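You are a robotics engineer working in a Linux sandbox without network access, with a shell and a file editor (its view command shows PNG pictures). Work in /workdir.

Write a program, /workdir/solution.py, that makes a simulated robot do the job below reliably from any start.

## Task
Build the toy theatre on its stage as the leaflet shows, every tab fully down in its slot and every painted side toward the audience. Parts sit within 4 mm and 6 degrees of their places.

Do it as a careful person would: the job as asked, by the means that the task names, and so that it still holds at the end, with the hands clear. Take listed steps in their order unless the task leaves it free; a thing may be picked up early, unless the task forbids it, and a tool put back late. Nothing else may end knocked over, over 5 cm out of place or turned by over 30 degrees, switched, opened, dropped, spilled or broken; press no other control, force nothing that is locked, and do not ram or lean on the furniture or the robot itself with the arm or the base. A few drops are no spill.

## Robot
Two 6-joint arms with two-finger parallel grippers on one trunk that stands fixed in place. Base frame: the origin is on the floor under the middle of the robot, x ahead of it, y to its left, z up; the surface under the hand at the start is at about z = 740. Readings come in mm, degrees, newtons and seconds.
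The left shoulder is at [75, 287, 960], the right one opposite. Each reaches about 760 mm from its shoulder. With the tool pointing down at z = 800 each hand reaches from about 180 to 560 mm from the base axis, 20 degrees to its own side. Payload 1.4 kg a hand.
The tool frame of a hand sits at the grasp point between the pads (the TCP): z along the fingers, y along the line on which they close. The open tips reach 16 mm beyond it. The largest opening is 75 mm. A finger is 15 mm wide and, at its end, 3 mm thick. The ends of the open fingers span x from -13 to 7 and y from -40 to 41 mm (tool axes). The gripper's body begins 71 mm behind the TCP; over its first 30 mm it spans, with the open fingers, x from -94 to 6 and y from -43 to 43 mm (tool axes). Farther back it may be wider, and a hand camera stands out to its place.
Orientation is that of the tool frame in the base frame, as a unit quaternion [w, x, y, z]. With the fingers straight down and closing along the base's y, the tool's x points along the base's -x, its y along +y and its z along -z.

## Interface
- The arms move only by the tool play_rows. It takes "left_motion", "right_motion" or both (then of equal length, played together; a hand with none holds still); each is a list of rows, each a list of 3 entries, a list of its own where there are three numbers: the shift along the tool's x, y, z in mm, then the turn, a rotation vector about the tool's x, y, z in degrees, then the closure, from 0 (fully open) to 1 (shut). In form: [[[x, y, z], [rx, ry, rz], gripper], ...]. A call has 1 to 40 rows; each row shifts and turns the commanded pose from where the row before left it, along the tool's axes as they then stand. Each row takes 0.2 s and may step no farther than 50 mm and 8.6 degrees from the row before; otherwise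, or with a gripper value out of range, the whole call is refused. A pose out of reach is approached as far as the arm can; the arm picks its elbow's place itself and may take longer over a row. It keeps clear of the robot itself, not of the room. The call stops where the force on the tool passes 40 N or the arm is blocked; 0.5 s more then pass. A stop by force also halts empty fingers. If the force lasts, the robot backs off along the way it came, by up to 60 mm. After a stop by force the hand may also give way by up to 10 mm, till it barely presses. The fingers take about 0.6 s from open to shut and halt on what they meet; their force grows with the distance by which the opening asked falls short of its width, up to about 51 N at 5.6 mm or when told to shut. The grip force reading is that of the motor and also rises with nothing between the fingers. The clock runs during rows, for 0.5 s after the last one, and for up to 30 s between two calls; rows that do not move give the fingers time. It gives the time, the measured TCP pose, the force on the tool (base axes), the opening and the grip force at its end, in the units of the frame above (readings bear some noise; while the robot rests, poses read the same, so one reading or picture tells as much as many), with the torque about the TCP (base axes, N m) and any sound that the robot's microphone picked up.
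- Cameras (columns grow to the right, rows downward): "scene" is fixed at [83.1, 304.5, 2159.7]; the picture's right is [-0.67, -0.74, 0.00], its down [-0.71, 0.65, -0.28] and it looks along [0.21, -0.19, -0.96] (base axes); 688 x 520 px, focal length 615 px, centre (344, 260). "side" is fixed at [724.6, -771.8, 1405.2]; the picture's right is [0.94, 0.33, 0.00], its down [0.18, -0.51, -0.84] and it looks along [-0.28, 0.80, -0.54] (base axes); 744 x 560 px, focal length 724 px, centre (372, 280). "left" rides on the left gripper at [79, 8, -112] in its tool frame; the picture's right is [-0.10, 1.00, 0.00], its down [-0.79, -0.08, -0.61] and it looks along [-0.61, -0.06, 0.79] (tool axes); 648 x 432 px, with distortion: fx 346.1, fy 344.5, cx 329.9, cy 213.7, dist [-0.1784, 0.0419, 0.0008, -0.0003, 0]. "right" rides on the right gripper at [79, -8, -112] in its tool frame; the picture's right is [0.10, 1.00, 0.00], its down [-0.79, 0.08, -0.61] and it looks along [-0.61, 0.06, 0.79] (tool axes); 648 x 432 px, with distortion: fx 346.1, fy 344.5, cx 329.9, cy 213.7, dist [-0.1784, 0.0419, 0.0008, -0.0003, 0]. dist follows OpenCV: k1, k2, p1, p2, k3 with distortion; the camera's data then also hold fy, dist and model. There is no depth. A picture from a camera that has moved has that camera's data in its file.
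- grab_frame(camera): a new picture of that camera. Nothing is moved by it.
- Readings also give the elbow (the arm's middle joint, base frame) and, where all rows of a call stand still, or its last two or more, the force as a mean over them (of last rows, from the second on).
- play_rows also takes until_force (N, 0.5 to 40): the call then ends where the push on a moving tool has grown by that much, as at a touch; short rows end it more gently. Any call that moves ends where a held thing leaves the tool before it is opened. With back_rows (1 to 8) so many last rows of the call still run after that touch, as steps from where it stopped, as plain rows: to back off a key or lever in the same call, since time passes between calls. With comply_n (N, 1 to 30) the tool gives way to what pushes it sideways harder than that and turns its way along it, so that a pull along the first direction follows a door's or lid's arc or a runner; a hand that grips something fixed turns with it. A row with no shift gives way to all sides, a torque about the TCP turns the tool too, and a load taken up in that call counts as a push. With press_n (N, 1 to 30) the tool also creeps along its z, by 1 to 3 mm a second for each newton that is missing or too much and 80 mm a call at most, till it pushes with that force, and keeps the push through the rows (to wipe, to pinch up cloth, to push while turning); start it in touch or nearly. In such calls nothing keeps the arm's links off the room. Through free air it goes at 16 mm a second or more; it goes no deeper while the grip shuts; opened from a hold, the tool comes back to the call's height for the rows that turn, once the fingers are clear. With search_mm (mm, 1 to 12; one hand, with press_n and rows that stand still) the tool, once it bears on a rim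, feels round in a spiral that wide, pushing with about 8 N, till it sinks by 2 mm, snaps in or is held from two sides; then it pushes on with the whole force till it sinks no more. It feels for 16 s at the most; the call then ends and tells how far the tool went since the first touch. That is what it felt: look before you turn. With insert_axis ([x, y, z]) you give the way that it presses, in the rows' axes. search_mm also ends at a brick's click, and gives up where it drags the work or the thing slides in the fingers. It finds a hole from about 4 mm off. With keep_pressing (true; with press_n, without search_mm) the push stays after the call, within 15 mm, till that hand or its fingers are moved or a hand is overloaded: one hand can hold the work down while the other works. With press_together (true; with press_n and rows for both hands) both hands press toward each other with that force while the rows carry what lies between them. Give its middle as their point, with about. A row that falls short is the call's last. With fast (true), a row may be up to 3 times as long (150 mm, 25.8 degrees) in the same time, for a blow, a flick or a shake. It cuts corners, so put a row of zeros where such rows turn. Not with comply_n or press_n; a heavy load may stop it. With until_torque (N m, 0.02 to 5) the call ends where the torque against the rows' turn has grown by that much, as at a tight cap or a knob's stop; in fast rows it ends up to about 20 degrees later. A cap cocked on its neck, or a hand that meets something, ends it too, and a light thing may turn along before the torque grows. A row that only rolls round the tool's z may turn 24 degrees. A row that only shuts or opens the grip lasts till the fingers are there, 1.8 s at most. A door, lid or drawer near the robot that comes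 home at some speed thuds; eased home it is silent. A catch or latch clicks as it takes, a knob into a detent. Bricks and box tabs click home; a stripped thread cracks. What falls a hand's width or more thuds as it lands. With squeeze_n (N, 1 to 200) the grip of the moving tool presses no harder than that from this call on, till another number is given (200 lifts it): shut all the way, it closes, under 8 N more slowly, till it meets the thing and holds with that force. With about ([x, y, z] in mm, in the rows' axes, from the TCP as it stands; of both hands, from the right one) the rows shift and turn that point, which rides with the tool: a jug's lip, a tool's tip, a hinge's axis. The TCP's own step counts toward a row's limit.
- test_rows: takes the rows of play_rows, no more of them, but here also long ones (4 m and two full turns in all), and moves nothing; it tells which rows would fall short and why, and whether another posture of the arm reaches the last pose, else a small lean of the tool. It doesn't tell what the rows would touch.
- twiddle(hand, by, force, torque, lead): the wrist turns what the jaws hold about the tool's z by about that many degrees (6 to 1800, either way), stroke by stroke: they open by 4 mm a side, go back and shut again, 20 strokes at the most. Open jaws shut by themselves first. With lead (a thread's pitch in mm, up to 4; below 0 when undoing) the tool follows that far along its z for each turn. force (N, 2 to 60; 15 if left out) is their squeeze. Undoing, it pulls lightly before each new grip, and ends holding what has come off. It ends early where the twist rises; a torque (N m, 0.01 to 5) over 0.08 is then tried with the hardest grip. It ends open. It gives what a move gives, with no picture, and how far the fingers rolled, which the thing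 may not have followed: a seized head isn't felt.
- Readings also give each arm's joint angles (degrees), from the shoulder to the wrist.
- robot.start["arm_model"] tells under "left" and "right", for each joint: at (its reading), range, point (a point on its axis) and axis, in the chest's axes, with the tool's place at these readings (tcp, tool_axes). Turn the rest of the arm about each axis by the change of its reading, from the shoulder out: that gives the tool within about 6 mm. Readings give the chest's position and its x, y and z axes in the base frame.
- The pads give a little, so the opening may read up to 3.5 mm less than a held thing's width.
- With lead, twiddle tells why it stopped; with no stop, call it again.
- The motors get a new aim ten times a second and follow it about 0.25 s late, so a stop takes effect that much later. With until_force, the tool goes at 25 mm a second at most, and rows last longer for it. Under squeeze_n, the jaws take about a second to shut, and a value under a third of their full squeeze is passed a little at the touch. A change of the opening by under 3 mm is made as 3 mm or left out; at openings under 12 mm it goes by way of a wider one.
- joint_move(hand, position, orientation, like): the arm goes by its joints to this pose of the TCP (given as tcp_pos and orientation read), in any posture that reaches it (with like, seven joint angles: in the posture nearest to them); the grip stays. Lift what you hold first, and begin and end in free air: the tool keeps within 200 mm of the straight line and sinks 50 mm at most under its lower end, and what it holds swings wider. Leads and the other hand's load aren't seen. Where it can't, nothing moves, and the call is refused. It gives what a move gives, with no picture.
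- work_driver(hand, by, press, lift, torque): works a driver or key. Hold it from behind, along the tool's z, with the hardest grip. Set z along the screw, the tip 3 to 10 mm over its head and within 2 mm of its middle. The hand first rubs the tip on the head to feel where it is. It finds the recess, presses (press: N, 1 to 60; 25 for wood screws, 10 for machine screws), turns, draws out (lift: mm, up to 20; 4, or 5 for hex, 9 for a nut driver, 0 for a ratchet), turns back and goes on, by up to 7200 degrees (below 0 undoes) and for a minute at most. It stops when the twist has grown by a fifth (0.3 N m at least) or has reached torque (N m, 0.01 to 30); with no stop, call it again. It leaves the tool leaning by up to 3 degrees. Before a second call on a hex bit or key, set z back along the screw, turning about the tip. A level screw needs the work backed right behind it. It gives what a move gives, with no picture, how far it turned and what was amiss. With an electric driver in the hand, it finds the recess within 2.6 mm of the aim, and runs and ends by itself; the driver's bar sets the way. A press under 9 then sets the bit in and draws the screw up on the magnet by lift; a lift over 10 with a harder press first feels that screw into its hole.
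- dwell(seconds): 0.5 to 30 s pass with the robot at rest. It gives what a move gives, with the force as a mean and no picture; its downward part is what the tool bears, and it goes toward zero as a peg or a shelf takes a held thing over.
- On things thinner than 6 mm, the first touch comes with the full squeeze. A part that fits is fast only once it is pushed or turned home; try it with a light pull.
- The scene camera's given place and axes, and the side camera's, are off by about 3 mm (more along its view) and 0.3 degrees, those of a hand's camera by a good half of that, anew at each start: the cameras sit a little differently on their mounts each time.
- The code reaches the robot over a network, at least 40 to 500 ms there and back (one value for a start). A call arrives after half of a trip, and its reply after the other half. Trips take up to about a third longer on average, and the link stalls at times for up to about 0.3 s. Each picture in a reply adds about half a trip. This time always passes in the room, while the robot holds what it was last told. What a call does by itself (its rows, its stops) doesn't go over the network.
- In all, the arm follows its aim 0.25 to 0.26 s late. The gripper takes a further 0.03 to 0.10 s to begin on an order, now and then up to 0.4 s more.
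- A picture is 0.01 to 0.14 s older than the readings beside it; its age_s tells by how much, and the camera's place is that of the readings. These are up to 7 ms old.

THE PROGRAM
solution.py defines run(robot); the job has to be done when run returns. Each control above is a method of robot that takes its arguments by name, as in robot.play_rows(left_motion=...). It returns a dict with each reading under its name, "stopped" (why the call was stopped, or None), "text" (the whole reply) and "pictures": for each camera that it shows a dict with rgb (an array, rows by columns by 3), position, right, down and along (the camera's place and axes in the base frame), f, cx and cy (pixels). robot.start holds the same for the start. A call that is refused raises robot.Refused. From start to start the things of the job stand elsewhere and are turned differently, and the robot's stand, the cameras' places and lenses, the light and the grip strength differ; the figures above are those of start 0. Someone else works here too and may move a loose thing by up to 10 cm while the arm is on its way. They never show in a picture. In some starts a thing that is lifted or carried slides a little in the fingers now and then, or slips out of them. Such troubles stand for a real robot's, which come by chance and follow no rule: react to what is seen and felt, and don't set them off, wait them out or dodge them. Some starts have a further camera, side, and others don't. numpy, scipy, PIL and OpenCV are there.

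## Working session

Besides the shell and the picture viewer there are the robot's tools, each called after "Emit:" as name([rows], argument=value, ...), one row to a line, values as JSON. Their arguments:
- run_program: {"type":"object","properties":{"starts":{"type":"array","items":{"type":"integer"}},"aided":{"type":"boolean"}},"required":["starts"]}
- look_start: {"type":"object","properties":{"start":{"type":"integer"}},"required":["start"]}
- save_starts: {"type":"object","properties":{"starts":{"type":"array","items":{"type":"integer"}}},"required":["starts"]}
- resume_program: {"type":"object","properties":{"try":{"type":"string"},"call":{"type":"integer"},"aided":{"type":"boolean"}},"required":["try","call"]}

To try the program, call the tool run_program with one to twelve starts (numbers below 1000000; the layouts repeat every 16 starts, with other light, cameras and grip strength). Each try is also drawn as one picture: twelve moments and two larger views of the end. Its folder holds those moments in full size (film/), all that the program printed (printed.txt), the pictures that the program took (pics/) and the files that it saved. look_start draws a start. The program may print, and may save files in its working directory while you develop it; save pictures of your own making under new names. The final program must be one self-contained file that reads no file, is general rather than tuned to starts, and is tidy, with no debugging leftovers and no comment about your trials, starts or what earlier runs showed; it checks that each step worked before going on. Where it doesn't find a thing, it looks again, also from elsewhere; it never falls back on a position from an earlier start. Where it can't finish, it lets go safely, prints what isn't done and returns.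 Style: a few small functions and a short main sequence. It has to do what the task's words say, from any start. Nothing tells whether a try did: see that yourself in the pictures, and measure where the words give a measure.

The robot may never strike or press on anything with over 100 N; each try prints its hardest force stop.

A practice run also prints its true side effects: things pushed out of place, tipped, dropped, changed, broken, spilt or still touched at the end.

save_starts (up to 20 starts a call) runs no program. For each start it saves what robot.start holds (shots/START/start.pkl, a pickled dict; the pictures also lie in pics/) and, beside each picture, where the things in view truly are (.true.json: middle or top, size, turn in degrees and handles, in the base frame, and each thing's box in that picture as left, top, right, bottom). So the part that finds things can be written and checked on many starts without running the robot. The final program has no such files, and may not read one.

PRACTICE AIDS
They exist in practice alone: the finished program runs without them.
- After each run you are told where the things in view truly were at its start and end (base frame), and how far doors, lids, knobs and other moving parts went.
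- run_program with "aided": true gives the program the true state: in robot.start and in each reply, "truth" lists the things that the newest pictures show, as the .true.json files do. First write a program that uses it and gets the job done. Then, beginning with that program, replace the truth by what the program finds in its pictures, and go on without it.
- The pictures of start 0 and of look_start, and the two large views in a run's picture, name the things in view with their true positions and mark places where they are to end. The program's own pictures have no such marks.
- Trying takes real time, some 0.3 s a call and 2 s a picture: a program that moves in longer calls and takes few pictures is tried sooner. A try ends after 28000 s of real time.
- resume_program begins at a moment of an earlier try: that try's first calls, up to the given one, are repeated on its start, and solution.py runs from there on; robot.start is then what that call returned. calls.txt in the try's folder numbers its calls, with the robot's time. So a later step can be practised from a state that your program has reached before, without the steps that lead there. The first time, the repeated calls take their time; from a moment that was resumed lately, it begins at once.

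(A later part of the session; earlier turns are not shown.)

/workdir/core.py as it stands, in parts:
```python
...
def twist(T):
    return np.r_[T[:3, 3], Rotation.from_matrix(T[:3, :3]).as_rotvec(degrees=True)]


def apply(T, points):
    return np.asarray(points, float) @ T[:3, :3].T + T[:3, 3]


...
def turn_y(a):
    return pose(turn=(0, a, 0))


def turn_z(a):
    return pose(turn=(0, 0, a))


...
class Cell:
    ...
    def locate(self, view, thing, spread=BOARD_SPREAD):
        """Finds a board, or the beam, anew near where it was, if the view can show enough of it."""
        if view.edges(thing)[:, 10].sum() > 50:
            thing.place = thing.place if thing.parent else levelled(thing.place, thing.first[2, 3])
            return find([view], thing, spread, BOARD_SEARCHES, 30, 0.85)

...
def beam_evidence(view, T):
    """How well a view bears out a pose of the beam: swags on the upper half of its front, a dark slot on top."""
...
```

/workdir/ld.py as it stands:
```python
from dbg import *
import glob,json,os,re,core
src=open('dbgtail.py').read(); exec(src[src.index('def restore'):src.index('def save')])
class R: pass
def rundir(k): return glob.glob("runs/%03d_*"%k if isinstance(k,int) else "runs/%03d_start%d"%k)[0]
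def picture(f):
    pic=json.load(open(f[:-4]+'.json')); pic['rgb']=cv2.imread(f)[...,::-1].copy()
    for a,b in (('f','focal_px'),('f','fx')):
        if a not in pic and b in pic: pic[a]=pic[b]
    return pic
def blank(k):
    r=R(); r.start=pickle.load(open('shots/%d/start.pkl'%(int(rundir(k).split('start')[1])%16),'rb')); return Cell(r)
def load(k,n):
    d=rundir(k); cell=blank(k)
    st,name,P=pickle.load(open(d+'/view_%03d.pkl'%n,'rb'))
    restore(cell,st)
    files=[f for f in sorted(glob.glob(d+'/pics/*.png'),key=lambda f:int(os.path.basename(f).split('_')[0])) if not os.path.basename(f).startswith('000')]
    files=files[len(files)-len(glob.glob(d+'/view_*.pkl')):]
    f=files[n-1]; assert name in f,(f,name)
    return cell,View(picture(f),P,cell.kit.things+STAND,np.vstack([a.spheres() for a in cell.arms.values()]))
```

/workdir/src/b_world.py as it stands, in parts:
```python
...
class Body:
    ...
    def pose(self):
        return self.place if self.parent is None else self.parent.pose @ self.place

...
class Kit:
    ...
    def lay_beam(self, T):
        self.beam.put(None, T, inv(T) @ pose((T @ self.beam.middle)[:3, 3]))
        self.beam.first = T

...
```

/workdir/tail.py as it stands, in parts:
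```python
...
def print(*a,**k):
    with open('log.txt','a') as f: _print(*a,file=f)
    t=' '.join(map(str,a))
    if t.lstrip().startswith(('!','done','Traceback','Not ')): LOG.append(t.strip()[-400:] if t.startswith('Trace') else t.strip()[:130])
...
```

View /workdir/v/a.png

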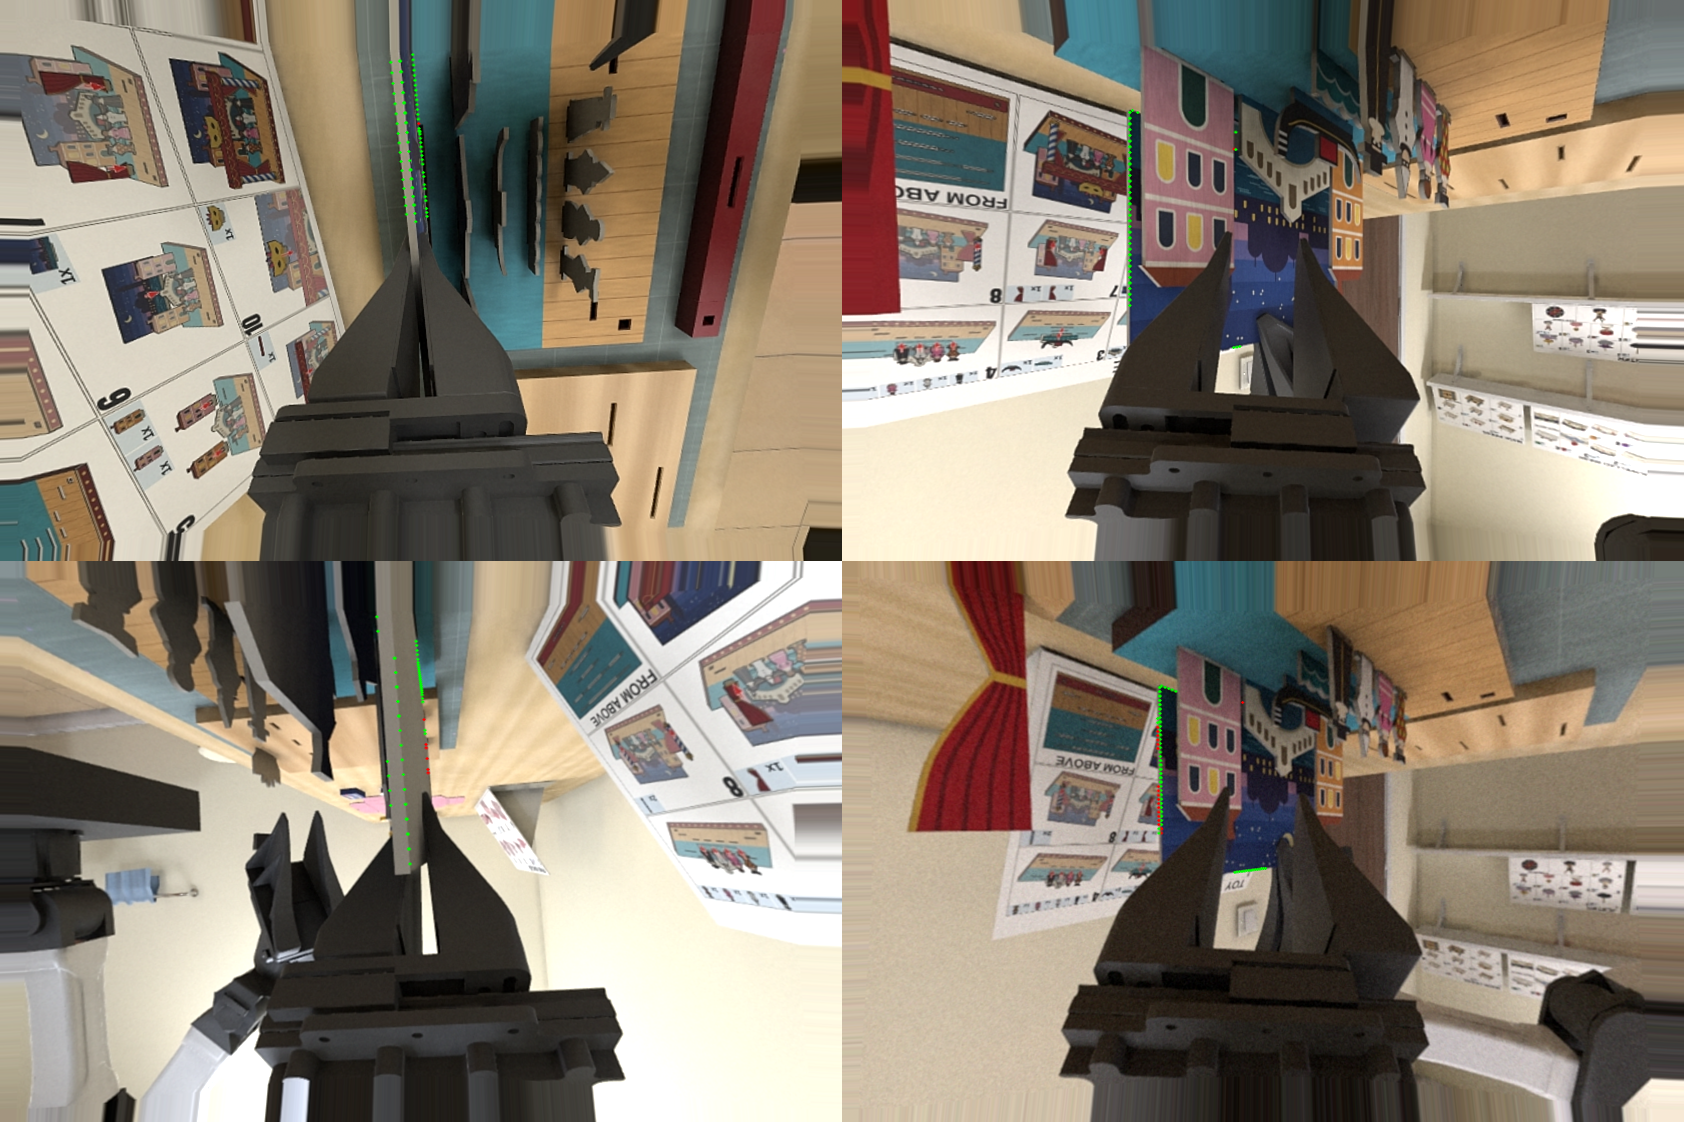

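```bash
cd /workdir; cat > t61.py <<'E'
from ld import *
for k,n in (((21,21),18),((21,21),186),((21,23),16),((21,23),17),((21,26),18),((18,13),17),((18,0),18),((21,20),16)):
    cell,view=load(k,n); beam=cell.kit.beam; middle=beam.middle; P=beam.place
    if k==(21,20): view.things=cell.kit.things
    turns = [middle @ turn_y(roll) @ turn_z(facing) @ inv(middle) for roll in (0, 90, 180, 270) for facing in (0, 180)]
    print(k,n,apply(inv(pose(P[:3,3])),view.pose[:3,3])); t0=time.time()
    for t in turns:
        cell.kit.lay_beam(P@t); top,pat=beam.place[:3,2].round(),-beam.place[:3,0].round()
        try: fit=cell.locate(view,beam); print('   top',top,'pat',pat,fit and '%d %.2f merit %.0f ev %.2f'%(fit.count,fit.share,fit.merit,beam_evidence(view,beam.place)),twist(inv(beam.first@beam.pivot)@beam.place@beam.pivot))
        except Trouble as e: print('   top',top,'pat',pat,'-')
    print(time.time()-t0)
E
grep -h '^beam' runs/021_start26/log.txt runs/018_start*/log.txt; python3 t61.py 2>&1 | cut -c1-130
```

```text
beam t165 c47 p18 r159 [-157.2    0.8  -16.9    0.1   -0.3    0.1]
beam t166 c46 p18 [-152.7   -1.5  -21.5   -0.1   -1.4   -0.2]
beam t155 c44 p17 [-153.6   -2.3  -20.7   -0.2   -1.6   -0. ]
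(21, 21) 18 [-104.67    2.38  269.65]
   top [-0. -0.  1.] pat [-1. -0. -0.] 140 0.75 merit 84 ev -0.01 [-14.86   1.14  -6.43  -0.06  -0.35   0.72]
   top [-0. -0.  1.] pat [1. 0. 0.] 145 0.71 merit 99 ev -0.43 [-3.83  1.31 -6.49 -0.    0.01 -0.21]
   top [1. 0. 0.] pat [-0. -0.  1.] 127 0.88 merit 85 ev 0.01 [-13.85   1.1   -5.37  -0.02  -0.03   0.73]
   top [1. 0. 0.] pat [ 0. -0. -1.] 139 0.86 merit 107 ev 0.00 [-4.87  1.23 -5.41  0.01  0.01 -0.22]
   top [ 0.  0. -1.] pat [1. 0. 0.] 140 0.87 merit 112 ev 0.00 [-5.8  -1.16 -2.07  0.19 -0.07 -0.14]
   top [ 0.  0. -1.] pat [-1. -0. -0.] 130 0.89 merit 95 ev -0.17 [-17.01  14.72  -1.73   0.11  -0.03   0.79]
   top [-1. -0. -0.] pat [ 0.  0. -1.] 138 0.87 merit 105 ev -0.10 [-5.65  0.38 -3.69 -0.02  0.01 -0.23]
   top [-1. -0. -0.] pat [-0. -0.  1.] 126 0.89 merit 83 ev 0.24 [-13.94   1.02  -5.21  -0.02   0.09   0.73]
7.173611640930176
(21, 21) 186 [-116.25    1.28  259.77]
   top [-1. -0. -0.] pat [-0. -0.  1.] 172 0.93 merit 107 ev 0.33 [-11.99   5.33  -9.24  -0.13   0.05   0.75]
   top [-1. -0. -0.] pat [-0.  0. -1.] 138 0.86 merit 112 ev -0.11 [-5.5   0.07 -2.79 -0.07  0.03 -0.19]
   top [-0. -0. -1.] pat [-1. -0.  0.] 138 0.95 merit 103 ev 0.03 [-11.6    6.89 -13.92  -0.02  -0.     0.77]
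   top [-0. -0. -1.] pat [ 1.  0. -0.] 140 0.85 merit 112 ev 0.00 [-6.23 -2.06  0.18  0.09 -0.12 -0.12]
   top [ 1.  0. -0.] pat [-0. -0. -1.] 138 0.86 merit 112 ev 0.00 [-5.65 -0.14 -2.44 -0.04  0.03 -0.18]
   top [ 1.  0. -0.] pat [0. 0. 1.] 169 0.89 merit 108 ev 0.01 [-13.24   1.22  -5.91  -0.01  -0.17   0.8 ]
   top [0. 0. 1.] pat [ 1.  0. -0.] 151 0.74 merit 105 ev -0.41 [-3.37  1.39 -6.3  -0.07  0.12 -0.19]
   top [0. 0. 1.] pat [-1. -0.  0.] 137 0.76 merit 83 ev -0.01 [-14.43   1.05  -6.51   0.19  -0.08   0.86]
7.147682428359985
(21, 23) 16 [-120.77   68.73  254.92]
   top [-0.  0.  1.] pat [-1.  0. -0.] 250 0.69 merit 161 ev -0.18 [ -6.47  -2.56 -15.04   0.39   0.52   0.25]
   top [-0.  0.  1.] pat [ 1. -0.  0.] 282 0.82 merit 189 ev -0.18 [  2.46  -3.31 -12.83   1.88  -2.45   0.75]
   top [ 1. -0.  0.] pat [-0.  0.  1.] 204 0.72 merit 113 ev -0.45 [ 1.12 -3.29 -7.44  0.6  -0.05  0.28]
   top [ 1. -0.  0.] pat [ 0. -0. -1.] 284 0.92 merit 204 ev 0.00 [  3.37  -2.5  -14.51   0.61  -5.35   0.2 ]
   top [ 0. -0. -1.] pat [ 1. -0.  0.] 292 0.95 merit 211 ev 0.00 [  2.62  -3.34 -13.16   1.82  -2.23   0.73]
   top [ 0. -0. -1.] pat [-1.  0. -0.] 262 0.77 merit 181 ev -0.04 [ -6.4   -2.51 -15.19   0.38   0.5    0.25]
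   top [-1.  0. -0.] pat [ 0. -0. -1.] 312 0.89 merit 211 ev -0.21 [  3.35  -2.59 -14.47   0.65  -5.43   0.2 ]
   top [-1.  0. -0.] pat [-0. -0.  1.] 331 0.97 merit 232 ev 0.19 [ -6.05  -2.72 -12.51  -0.19   0.43   0.06]
6.577902555465698
(21, 23) 17 [117.23  -0.8  260.96]
   top [ 1. -0.  0.] pat [ 0. -0. -1.] 178 0.88 merit 114 ev -0.17 [-10.26   7.63  -7.99   1.04   6.85   0.86]
   top [ 1. -0.  0.] pat [-0.  0.  1.] 193 0.90 merit 121 ev -0.19 [-5.08  0.32  6.08  0.78  6.    0.9 ]
   top [-0.  0.  1.] pat [ 1. -0.  0.] 168 0.70 merit 101 ev -0.25 [-4.95  1.16  3.14  0.93  5.59  0.81]
   top [-0.  0.  1.] pat [-1.  0. -0.] 173 0.84 merit 114 ev -0.28 [-6.82  3.03 -0.43  1.17  6.37  0.7 ]
   top [-1.  0. -0.] pat [-0.  0.  1.] 193 0.98 merit 138 ev 0.09 [-4.92 -0.26  6.49  1.06  6.    0.8 ]
   top [-1.  0. -0.] pat [ 0. -0. -1.] 172 0.97 merit 130 ev 0.00 [-10.43   7.8   -8.38   1.1    6.61   0.82]
   top [ 0. -0. -1.] pat [-1.  0. -0.] 174 0.97 merit 128 ev 0.00 [-7.61  4.4  -2.28  0.86  5.81  0.79]
   top [ 0. -0. -1.] pat [ 1. -0.  0.] 136 0.80 merit 116 ev -0.09 [-5.84  2.22  1.53  0.78  6.26  0.88]
3.9594690799713135
(21, 26) 18 [-140.73   -0.21  254.48]
   top [ 0. -0.  1.] pat [-1. -0. -0.] 277 0.81 merit 237 ev 0.53 [ 5.95 -9.66  1.32 -0.17 -1.39 -0.09]
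   top [ 0. -0.  1.] pat [1. 0. 0.] 340 0.92 merit 309 ev 0.40 [ 6.32 -9.34  1.15 -0.52 -2.33 -0.34]
   top [1. 0. 0.] pat [-0. -0.  1.] 217 0.78 merit 205 ev -0.02 [ 6.28 -8.75  1.92 -0.7  -4.38 -0.42]
   top [1. 0. 0.] pat [ 0. -0. -1.] 280 0.91 merit 240 ev 0.00 [ 9.33 -0.6  -3.86 -0.46 -2.96 -0.29]
   top [ 0.  0. -1.] pat [1. 0. 0.] 274 0.89 merit 237 ev 0.00 [ 8.87 -1.36 -3.16 -0.54 -0.18 -0.34]
   top [ 0.  0. -1.] pat [-1. -0. -0.] 255 0.85 merit 210 ev 0.01 [ 5.85 -9.67  1.37 -0.15 -1.15 -0.08]
   top [-1. -0. -0.] pat [ 0.  0. -1.] 281 0.81 merit 227 ev -0.25 [ 9.83 -6.95 -4.54 -0.7  -2.76 -0.44]
   top [-1. -0. -0.] pat [-0. -0.  1.] 223 0.71 merit 189 ev -0.27 [ 6.26 -9.12  1.97 -0.43 -4.4  -0.29]
4.081496715545654
(18, 13) 17 [-140.78   -1.33  253.72]
   top [ 0. -0.  1.] pat [-1. -0.  0.] 282 0.79 merit 244 ev 0.50 [-1.96 -2.1   0.59 -0.36 -1.27 -0.15]
   top [ 0. -0.  1.] pat [ 1.  0. -0.] 321 0.89 merit 292 ev 0.40 [-0.64 -1.06 -1.2  -0.5  -1.48 -0.25]
   top [1. 0. 0.] pat [-0. -0.  1.] 199 0.72 merit 168 ev -0.04 [-1.18 -1.89  1.38 -0.48  0.12 -0.24]
   top [1. 0. 0.] pat [ 0. -0. -1.] 280 0.91 merit 244 ev 0.00 [ 2.4  -0.95 -6.42 -0.59 -2.06 -0.31]
   top [ 0.  0. -1.] pat [1. 0. 0.] 284 0.92 merit 258 ev 0.00 [ 0.21 -1.81 -2.65 -0.58 -0.74 -0.29]
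   top [ 0.  0. -1.] pat [-1. -0. -0.] 265 0.86 merit 233 ev 0.01 [-2.05 -1.97  0.61 -0.46 -0.85 -0.21]
   top [-1. -0. -0.] pat [ 0.  0. -1.] 292 0.84 merit 239 ev -0.12 [ 3.16 -6.33 -7.52 -0.63 -1.38 -0.31]
   top [-1. -0. -0.] pat [-0. -0.  1.] 279 0.68 merit 164 ev -0.39 [ 1.12 -2.11 -4.11 -0.44 -3.69 -0.22]
4.660298824310303
(18, 0) 18 [-140.42    0.86  255.53]
   top [0. 0. 1.] pat [-1.  0.  0.] 284 0.80 merit 250 ev 0.51 [-1.24 -9.42  2.64 -0.27 -1.35  2.79]
   top [0. 0. 1.] pat [ 1. -0. -0.] 326 0.91 merit 287 ev 0.40 [ 0.11 -8.23  0.92 -0.66 -1.39  2.56]
   top [ 1. -0.  0.] pat [-0.  0.  1.] 213 0.68 merit 191 ev 0.04 [ 0.62 -7.38  0.49 -1.07 -3.91  2.41]
   top [ 1. -0.  0.] pat [ 0. -0. -1.] 272 0.88 merit 232 ev 0.00 [ 2.74 -0.25 -3.22 -0.63 -2.7   2.61]
   top [ 0. -0. -1.] pat [ 1. -0.  0.] 280 0.91 merit 238 ev 0.00 [ 2.48 -0.74 -2.83 -0.58  0.52  2.53]
   top [ 0. -0. -1.] pat [-1.  0. -0.] 246 0.85 merit 209 ev -0.01 [-1.19 -8.98  2.59 -0.63 -1.53  2.58]
   top [-1.  0. -0.] pat [ 0. -0. -1.] 293 0.85 merit 242 ev -0.17 [ 4.69 -3.51 -6.62 -0.81 -0.57  2.41]
   top [-1.  0. -0.] pat [-0. -0.  1.] 250 0.77 merit 166 ev -0.32 [  0.26 -11.5    0.89   0.16  -4.32   3.06]
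5.694884538650513
(21, 20) 16 [-126.79   -0.33  326.87]
   top [-0.  0.  1.] pat [-1. -0.  0.] -
   top [-0.  0.  1.] pat [ 1.  0. -0.] -
   top [1. 0. 0.] pat [-0. -0.  1.] -
   top [1. 0. 0.] pat [ 0. -0. -1.] 158 0.57 merit 86 ev 0.00 [29.48 -3.1   2.45  0.16  0.14  0.98]
   top [ 0.  0. -1.] pat [1. 0. 0.] 164 0.59 merit 87 ev 0.00 [26.54 -5.68  8.15  0.32  0.36  1.06]
   top [ 0.  0. -1.] pat [-1. -0. -0.] -
   top [-1. -0. -0.] pat [ 0.  0. -1.] -
   top [-1. -0. -0.] pat [-0. -0.  1.] -
15.369784116744995
```

```bash
cd /workdir/src; wc -l *.py; cat build.sh; cat a_geo.py b_world.py
```

```text
   69 a_geo.py
  223 b_world.py
  204 c_vision.py
   86 d_kin.py
  118 e_arm.py
  144 f_cell.py
  158 g_survey.py
  142 h_plan.py
  146 i_work.py
  116 j_move.py
   28 k_main.py
 1434 total
"""Builds the toy theatre. Lengths are in mm, angles in degrees, poses are 4 x 4 matrices."""
import itertools

import cv2
import numpy as np
from numpy.linalg import inv, norm
from scipy.optimize import least_squares
from scipy.sparse.csgraph import dijkstra
from scipy.spatial.distance import cdist
from scipy.spatial.transform import Rotation


class Trouble(Exception):
    """A step did not work."""


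# ---------------------------------------------------------------- geometry

def pose(shift=(0, 0, 0), turn=(0, 0, 0)):
    T = np.eye(4)
    T[:3, :3] = cv2.Rodrigues(np.radians(np.array(turn, float)))[0]
    T[:3, 3] = shift
    return T


def twist(T):
    return np.r_[T[:3, 3], Rotation.from_matrix(T[:3, :3]).as_rotvec(degrees=True)]


def apply(T, points):
    return np.asarray(points, float) @ T[:3, :3].T + T[:3, 3]


def unit(v):
    return v / (norm(v, axis=-1, keepdims=True) + 1e-12)


def raised(T, height):
    return pose((0, 0, height)) @ T


def levelled(T, z):
    """The pose at this height, tipped till the axis of it that is nearly vertical is so."""
    tip = np.degrees(np.cross(T[:3, :3] @ np.rint(T[2, :3]), (0, 0, 1)))
    return pose((T[0, 3], T[1, 3], z), tip) @ pose(-T[:3, 3]) @ T


def pose_grid(spans, steps):
    """All poses whose six coordinates lie within +-spans, a step apart."""
    axes = [np.arange(-int(span / step), int(span / step) + 1) * step for span, step in zip(spans, steps)]
    x = np.stack(np.meshgrid(*axes), -1).reshape(-1, 6)
    grid = np.tile(np.eye(4), (len(x), 1, 1))
    grid[:, :3, :3] = Rotation.from_rotvec(x[:, 3:], degrees=True).as_matrix()
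    grid[:, :3, 3] = x[:, :3]
    return grid


def turn_x(a):
    return pose(turn=(a, 0, 0))


def turn_y(a):
    return pose(turn=(0, a, 0))


def turn_z(a):
    return pose(turn=(0, 0, a))


# ---------------------------------------------------------------- the kit
# Frames of the kit: x away from the audience, y to its left, z up. A board's origin is the middle of
# its top; a part's origin is the middle of the line where its tab begins.

STAGE_TOP, RACK_TOP, MAT_TOP = 771.0, 766.0, 749.0
TAB, PEG, CARD, MOUTH = 12.0, 9.0, 3.0, 2.5
COLUMN_TOP, BEAM = 126.0, (22.0, 264.0, 24.0)
FIELD = 170


def mirrored(outline):
    return [(-y, z) for y, z in outline[::-1]]


def symmetric(half):
    return half + mirrored([point for point in half if point[0]])


HOUSE = [(28, 0), (28, 103), (30, 103), (21, 113), (-12, 113), (-12.5, 118), (-10, 125), (-22, 125), (-20, 118),
         (-21, 113), (-30, 103), (-28, 103), (-28, 0)]
CURTAIN = [(17.5, 0), (17.5, 124), (-27.1, 124), (-24.8, 111), (-20.8, 97), (-14.8, 82), (-6.8, 66), (1.7, 48),
           (-17.5, 0)]
# name: outline (y, z) above the tab, tab length, rack, place in the rack, place on the stage, points to pinch
CARDS = {
    "bridge": (symmetric([(50, 0), (50, 35.5), (10, 53.5), (10, 65), (0, 70.3)]), 60, 1, (0, 50), (58, 0),
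               [(0, 50), (25, 32), (-25, 32), (38, 22), (-38, 22)]),
    "wave": (symmetric([(57, 0)] + [(y, 18 + 4 * abs(np.sin(y * np.pi / 16))) for y in (57, *range(52, -1, -4))]), 70, 1,
             (-110, 42), (2, 0), [(y, 16) for y in (8, -8, 24, -24, 40, -40)]),
    "gondola": ([(36, 0), (36, 10.5), (42, 15), (46, 23), (50, 38), (46, 28), (40, 22), (30, 19.3), (13.5, 18.3),
                 (13.5, 34), (-10, 34), (-10, 18.3), (-28, 20), (-36, 24), (-41, 31), (-43.5, 42), (-51, 42), (-51, 29),
                 (-47, 22), (-42, 14), (-36, 10.3), (-36, 0)], 50, 1, (-55, -52), (30, 0), [(2, 23), (2, 28)]),
    "harlequin": (symmetric([(14.3, 0), (14.3, 4), (8.4, 4), (8.4, 23), (14.7, 34.5), (8.6, 43), (8.5, 45.5), (5.3, 47),
                             (5.7, 54), (10.5, 54.3), (11.7, 61.5), (0, 59.7)]), 18, -1, (-55, -28), (-26, 54),
                  [(0, 44), (0, 36)]),
    "lady": (symmetric([(14.3, 0), (13.6, 12), (12, 19), (9, 25), (14.6, 33.7), (8.4, 43), (8.3, 45), (5.3, 47),
                        (5.8, 52.5), (7, 57), (5, 61.5), (0, 63)]), 18, -1, (-55, -84), (-26, 18), [(0, 44), (0, 36)]),
    "clown": (symmetric([(14.3, 0), (14.3, 4), (9, 4), (9, 23), (10.3, 24), (10.5, 27.5), (14.7, 34.5), (9.3, 42),
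                         (9, 45.5), (5.5, 47.5), (6.3, 54), (0, 69)]), 18, -1, (-55, 84), (-26, -18),
              [(0, 44), (0, 36)]),
    "doctor": (symmetric([(14.3, 0), (14.3, 4), (13, 4), (8.6, 45), (5.5, 47), (5.8, 54), (11.7, 54), (11.7, 57.5),
                          (6.3, 57.5), (6.3, 63.7)]), 18, -1, (-55, 28), (-26, -54), [(0, 44), (0, 36)]),
    "orange house": (HOUSE, 36, 1, (55, -70), (58, 84), [(0, 100), (14, 96), (-14, 96), (14, 75), (-14, 75)]),
    "pink house": (mirrored(HOUSE), 36, 1, (55, 20), (58, -84), [(0, 100), (14, 96), (-14, 96), (14, 75), (-14, 75)]),
    "backdrop": (symmetric([(108, 0), (108, 138)]), 120, 1, (110, 0), (86, 0),
                 [(y, 126) for y in range(-90, 91, 15)] + [(92, 90), (-92, 90)]),
    "left curtain": (CURTAIN, 24, -1, (110, 75), (-54, 96.6), [(-4, 108), (2, 90)]),
    "right curtain": (mirrored(CURTAIN), 24, -1, (110, -15), (-54, -96.6), [(4, 108), (-2, 90)]),
    "crest": (symmetric([(25, 0), (25, 5), (29, 9), (35.2, 16), (35.2, 38), (27, 35.5), (17, 34), (15, 45), (11, 44),
                         (5, 36), (3, 44), (0, 48)]), 36, -1, (-110, 0), (0, 0), [(0, 27), (18, 23), (-18, 23)]),
}
# name: place in the right rack, place on the stage
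COLUMNS = {"left column": ((55, -45), (-82, 116)), "right column": ((55, -92), (-82, -116))}


def prism(base, lift, smooth):
    """Faces (corners, group) of a polygon drawn out along its normal; smooth sides form one group."""
    base = np.array(base, float)
    top = base + lift
    sides = [(np.array([base[i - 1], base[i], top[i], top[i - 1]]), 2 if smooth else 2 + i) for i in range(len(base))]
    return [(base[::-1], 0), (top, 1)] + sides


def rectangle(x, y, length, width, z=0.0):
    return np.array([(x + i * length / 2, y + j * width / 2, z) for i, j in ((1, -1), (1, 1), (-1, 1), (-1, -1))])


def board(length, width, height):
    return prism(rectangle(0, 0, length, width, -height), (0, 0, height), False)


class Body:
    """A rigid thing, placed in the base frame or on its parent (a board or an arm)."""
    SLOT = 9

    def __init__(self, name, faces, place, spacing=4):
        self.name, self.place, self.parent, self.first, self.pivot, self.spacing = name, place, None, place, pose(), spacing
        self.faces, self.samples, self.slots, self.field = [], np.zeros((0, 10)), [], None
        self.add(faces)
        corners = np.vstack([face[0] for face in faces])
        self.low, self.high = corners.min(0), corners.max(0)
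        self.middle, self.seat = pose((self.low + self.high) / 2), None

    def add(self, faces, spacing=None):
        """Keeps the faces, and samples of their edges: point, direction, inward direction, group."""
        for corners, group in faces:
            following = np.roll(corners, -1, 0)
            normal = unit(np.cross(corners, following).sum(0))
            self.faces.append((corners, normal, group))
            for a, b in zip(corners, following):
                count, along = int(norm(b - a) / (spacing or self.spacing) + 0.2), unit(b - a)
                rows = [np.r_[a + (b - a) * (i + 0.5) / count, along, np.cross(normal, along), group] for i in range(count)]
                self.samples = np.vstack([self.samples] + rows)

    def cut(self, x, y, thickness, length):
        self.add([(rectangle(x, y, thickness + MOUTH, length + MOUTH, self.high[2] + 0.05), self.SLOT)])
        self.slots.append((pose((x, y, self.high[2])), thickness, length))

    @property
    def pose(self):
        return self.place if self.parent is None else self.parent.pose @ self.place

    @property
    def base(self):
        """The board under the thing, or else the thing itself."""
        return self.parent.base if isinstance(self.parent, Body) else self

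    def put(self, parent, place, pivot=np.eye(4)):
        """The pivot is the frame, in the thing's own, about which it may shift and turn in its new place."""
        self.parent, self.place, self.pivot = parent, place, pivot

    def distance(self, spheres):
        """How far the nearest of these spheres (x, y, z, radius in the base frame) is from the thing."""
        local = apply(inv(self.pose), spheres[:, :3])
        gap = np.abs(local - self.middle[:3, 3]) - (self.high - self.low) / 2
        distance = norm(np.maximum(gap, 0), axis=1) + np.minimum(gap.max(1), 0)
        if self.field is not None:
            y, z = np.clip(np.rint(local[:, 1:] + FIELD), 0, 2 * FIELD - 1).astype(int).T
            distance = np.maximum(distance, np.hypot(np.maximum(gap[:, 0], 0), self.field[z, y]))
        return (distance - spheres[:, 3]).min()


def dots(thing, T):
    """Some points on a thing's edges when it has this pose, as spheres."""
    points = apply(T, thing.samples[::len(thing.samples) // 80 + 1, :3])
    return np.c_[points, np.zeros(len(points))]


def make_card(name, outline, tab, pinches):
    bare = symmetric([(-tab / 2, 0), (-tab / 2, 2.5 - TAB), (2.5 - tab / 2, -TAB)])
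    outline = outline + bare
    card = Body(name, prism([(-CARD / 2, y, z) for y, z in outline], (CARD, 0, 0), True), pose(), 2 if tab < 20 else 3)
    card.add([(np.array([(-CARD / 2 - 0.05, y, z) for y, z in bare[::-1]]), 3)], 1.5)
    outside = cv2.fillPoly(np.ones((2 * FIELD, 2 * FIELD), np.uint8), [np.rint(np.array(outline) + FIELD).astype(np.int32)], 0)
    card.field = cv2.distanceTransform(outside, cv2.DIST_L2, 5)
    card.thickness, card.tab, card.depth = CARD, (CARD, tab), TAB
    card.holds = [pose((0, y, z)) for y, z in pinches]
    return card


def make_column(name):
    ring = np.array([(np.cos(a), np.sin(a), 0) for a in np.arange(16) * np.pi / 8])
    faces = []
    for radius, z, height in ((4, -TAB + 2, TAB - 2), (10.7, 0, 5), (9.1, 5, 115), (10.7, 120, 6), (3.5, COLUMN_TOP, PEG)):
        faces += [(corners, 2) for corners, _ in prism(ring * radius + (0, 0, z), (0, 0, height), True)]
    column = Body(name, faces, pose())
    column.thickness, column.tab, column.depth = 21, (8, 8), TAB
    column.holds = [pose((0, 0, 105), (0, 0, facing)) for facing in range(0, 180, 30)]
    return column


def make_beam():
    """The beam has its origin in the middle of its underside, and its pattern on the face toward -x."""
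    width, length, height = BEAM
    beam = Body("beam", [(corners, 2) for corners, _ in prism(rectangle(0, 0, width, length), (0, 0, height), True)], pose())
    beam.add([(apply(turn_y(-90), rectangle(height / 2, 0, height - 4.2, length - 4.2, width / 2 + 0.05)), Body.SLOT)])
    beam.cut(0, 0, CARD, CARDS["crest"][1])
    for y in (116, -116):
        beam.cut(0, y, 6.6, 6.6)
    beam.thickness, beam.tab, beam.depth = height, (width, 232), PEG
    beam.holds = [beam.middle @ turn_y(side) @ pose((0, y, 5)) for side in (0, 90, 180, 270) for y in (0, 30, -30)]
    return beam


STAND = [Body("shelf", board(235, 830, 40), pose((55, 0, 897))), Body("mast", board(90, 90, 700), pose((-30, 0, 1600)))]


class Kit:
    """Where all the things of the job are believed to be."""

    def __init__(self):
        self.stage = Body("stage", board(200, 270, 18.6), pose())
        self.stage.add([(rectangle(44.9, 0, 110.2, 270, 0.02), 8)])
        bordered = (self.stage.samples[:, 0] < -99.9) & (self.stage.samples[:, 9] != 1)
        self.stage.samples = self.stage.samples[~bordered]
        self.racks = {1: Body("left rack", board(256, 224, 16.6), pose()), -1: Body("right rack", board(256, 224, 16.6), pose())}
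        self.boards, self.beam = [self.stage, *self.racks.values()], make_beam()
        self.parts = {"beam": self.beam}
        for name, (outline, tab, side, stock, goal, pinches) in CARDS.items():
            self.stock(make_card(name, outline, tab, pinches), self.racks[side], stock, goal)
        for name, (stock, goal) in COLUMNS.items():
            self.stock(make_column(name), self.racks[-1], stock, goal)
        self.things = self.boards + list(self.parts.values())

    def stock(self, part, rack, stock, goal):
        self.parts[part.name] = part
        part.put(rack, pose((*stock, 0)))
        rack.cut(*stock, *part.tab)
        if part.name != "crest":
            self.stage.cut(*goal, *part.tab)
        holder = self.beam if part.name == "crest" else self.stage
        part.goal = holder, holder.slots[0 if holder is self.beam else -1][0]

    def goal(self, part):
        """The holder and the place on it where a part belongs; the beam's follows the columns' pegs."""
        if part is not self.beam:
            return part.goal
        left, right = [apply(self.parts[name].place, (0, 0, COLUMN_TOP / 2)) for name in COLUMNS]
        turn = np.degrees(np.arctan2(right[0] - left[0], left[1] - right[1]))
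        return self.stage, pose((*(left + right)[:2] / 2, COLUMN_TOP), (0, 0, turn))

    def lying(self, middle):
        """The beam's pose when laid along the y axis of this level pose, on the same face as now."""
        under = [thing.place[2, 3] for thing in self.boards if thing.distance(np.r_[middle[:2, 3], 760, 0][None]) < 0]
        attitude = pose()
        attitude[:3, :3] = np.rint(inv(self.stage.first) @ self.beam.place)[:3, :3]
        return levelled(middle, max(under + [MAT_TOP]) + BEAM[2] / 2) @ attitude @ inv(self.beam.middle)

    def lay_beam(self, T):
        self.beam.put(None, T, inv(T) @ pose((T @ self.beam.middle)[:3, 3]))
        self.beam.first = T

    def lay_out(self, stage_pose):
        """Places the stage, and the racks and the beam where they usually lie beside it."""
        self.stage.place, self.beam.place = stage_pose, stage_pose @ pose((-150, 0, MAT_TOP - STAGE_TOP))
        for side, rack in self.racks.items():
            rack.place = stage_pose @ pose((-25, 282 * side, RACK_TOP - STAGE_TOP))
        for thing in self.boards + [self.beam]:
            thing.first = thing.place
        self.table = Body("table", board(1000, 1600, 40), stage_pose @ pose((270, 0, MAT_TOP - STAGE_TOP)))
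        leaflet = Body("leaflet", board(40, 900, 280), stage_pose @ pose((170, 0, -40), (0, 25, 0)) @ pose((0, 0, 320)))
        self.room = [self.table, leaflet, *STAND]

cat: build.sh: No such file or directory
```

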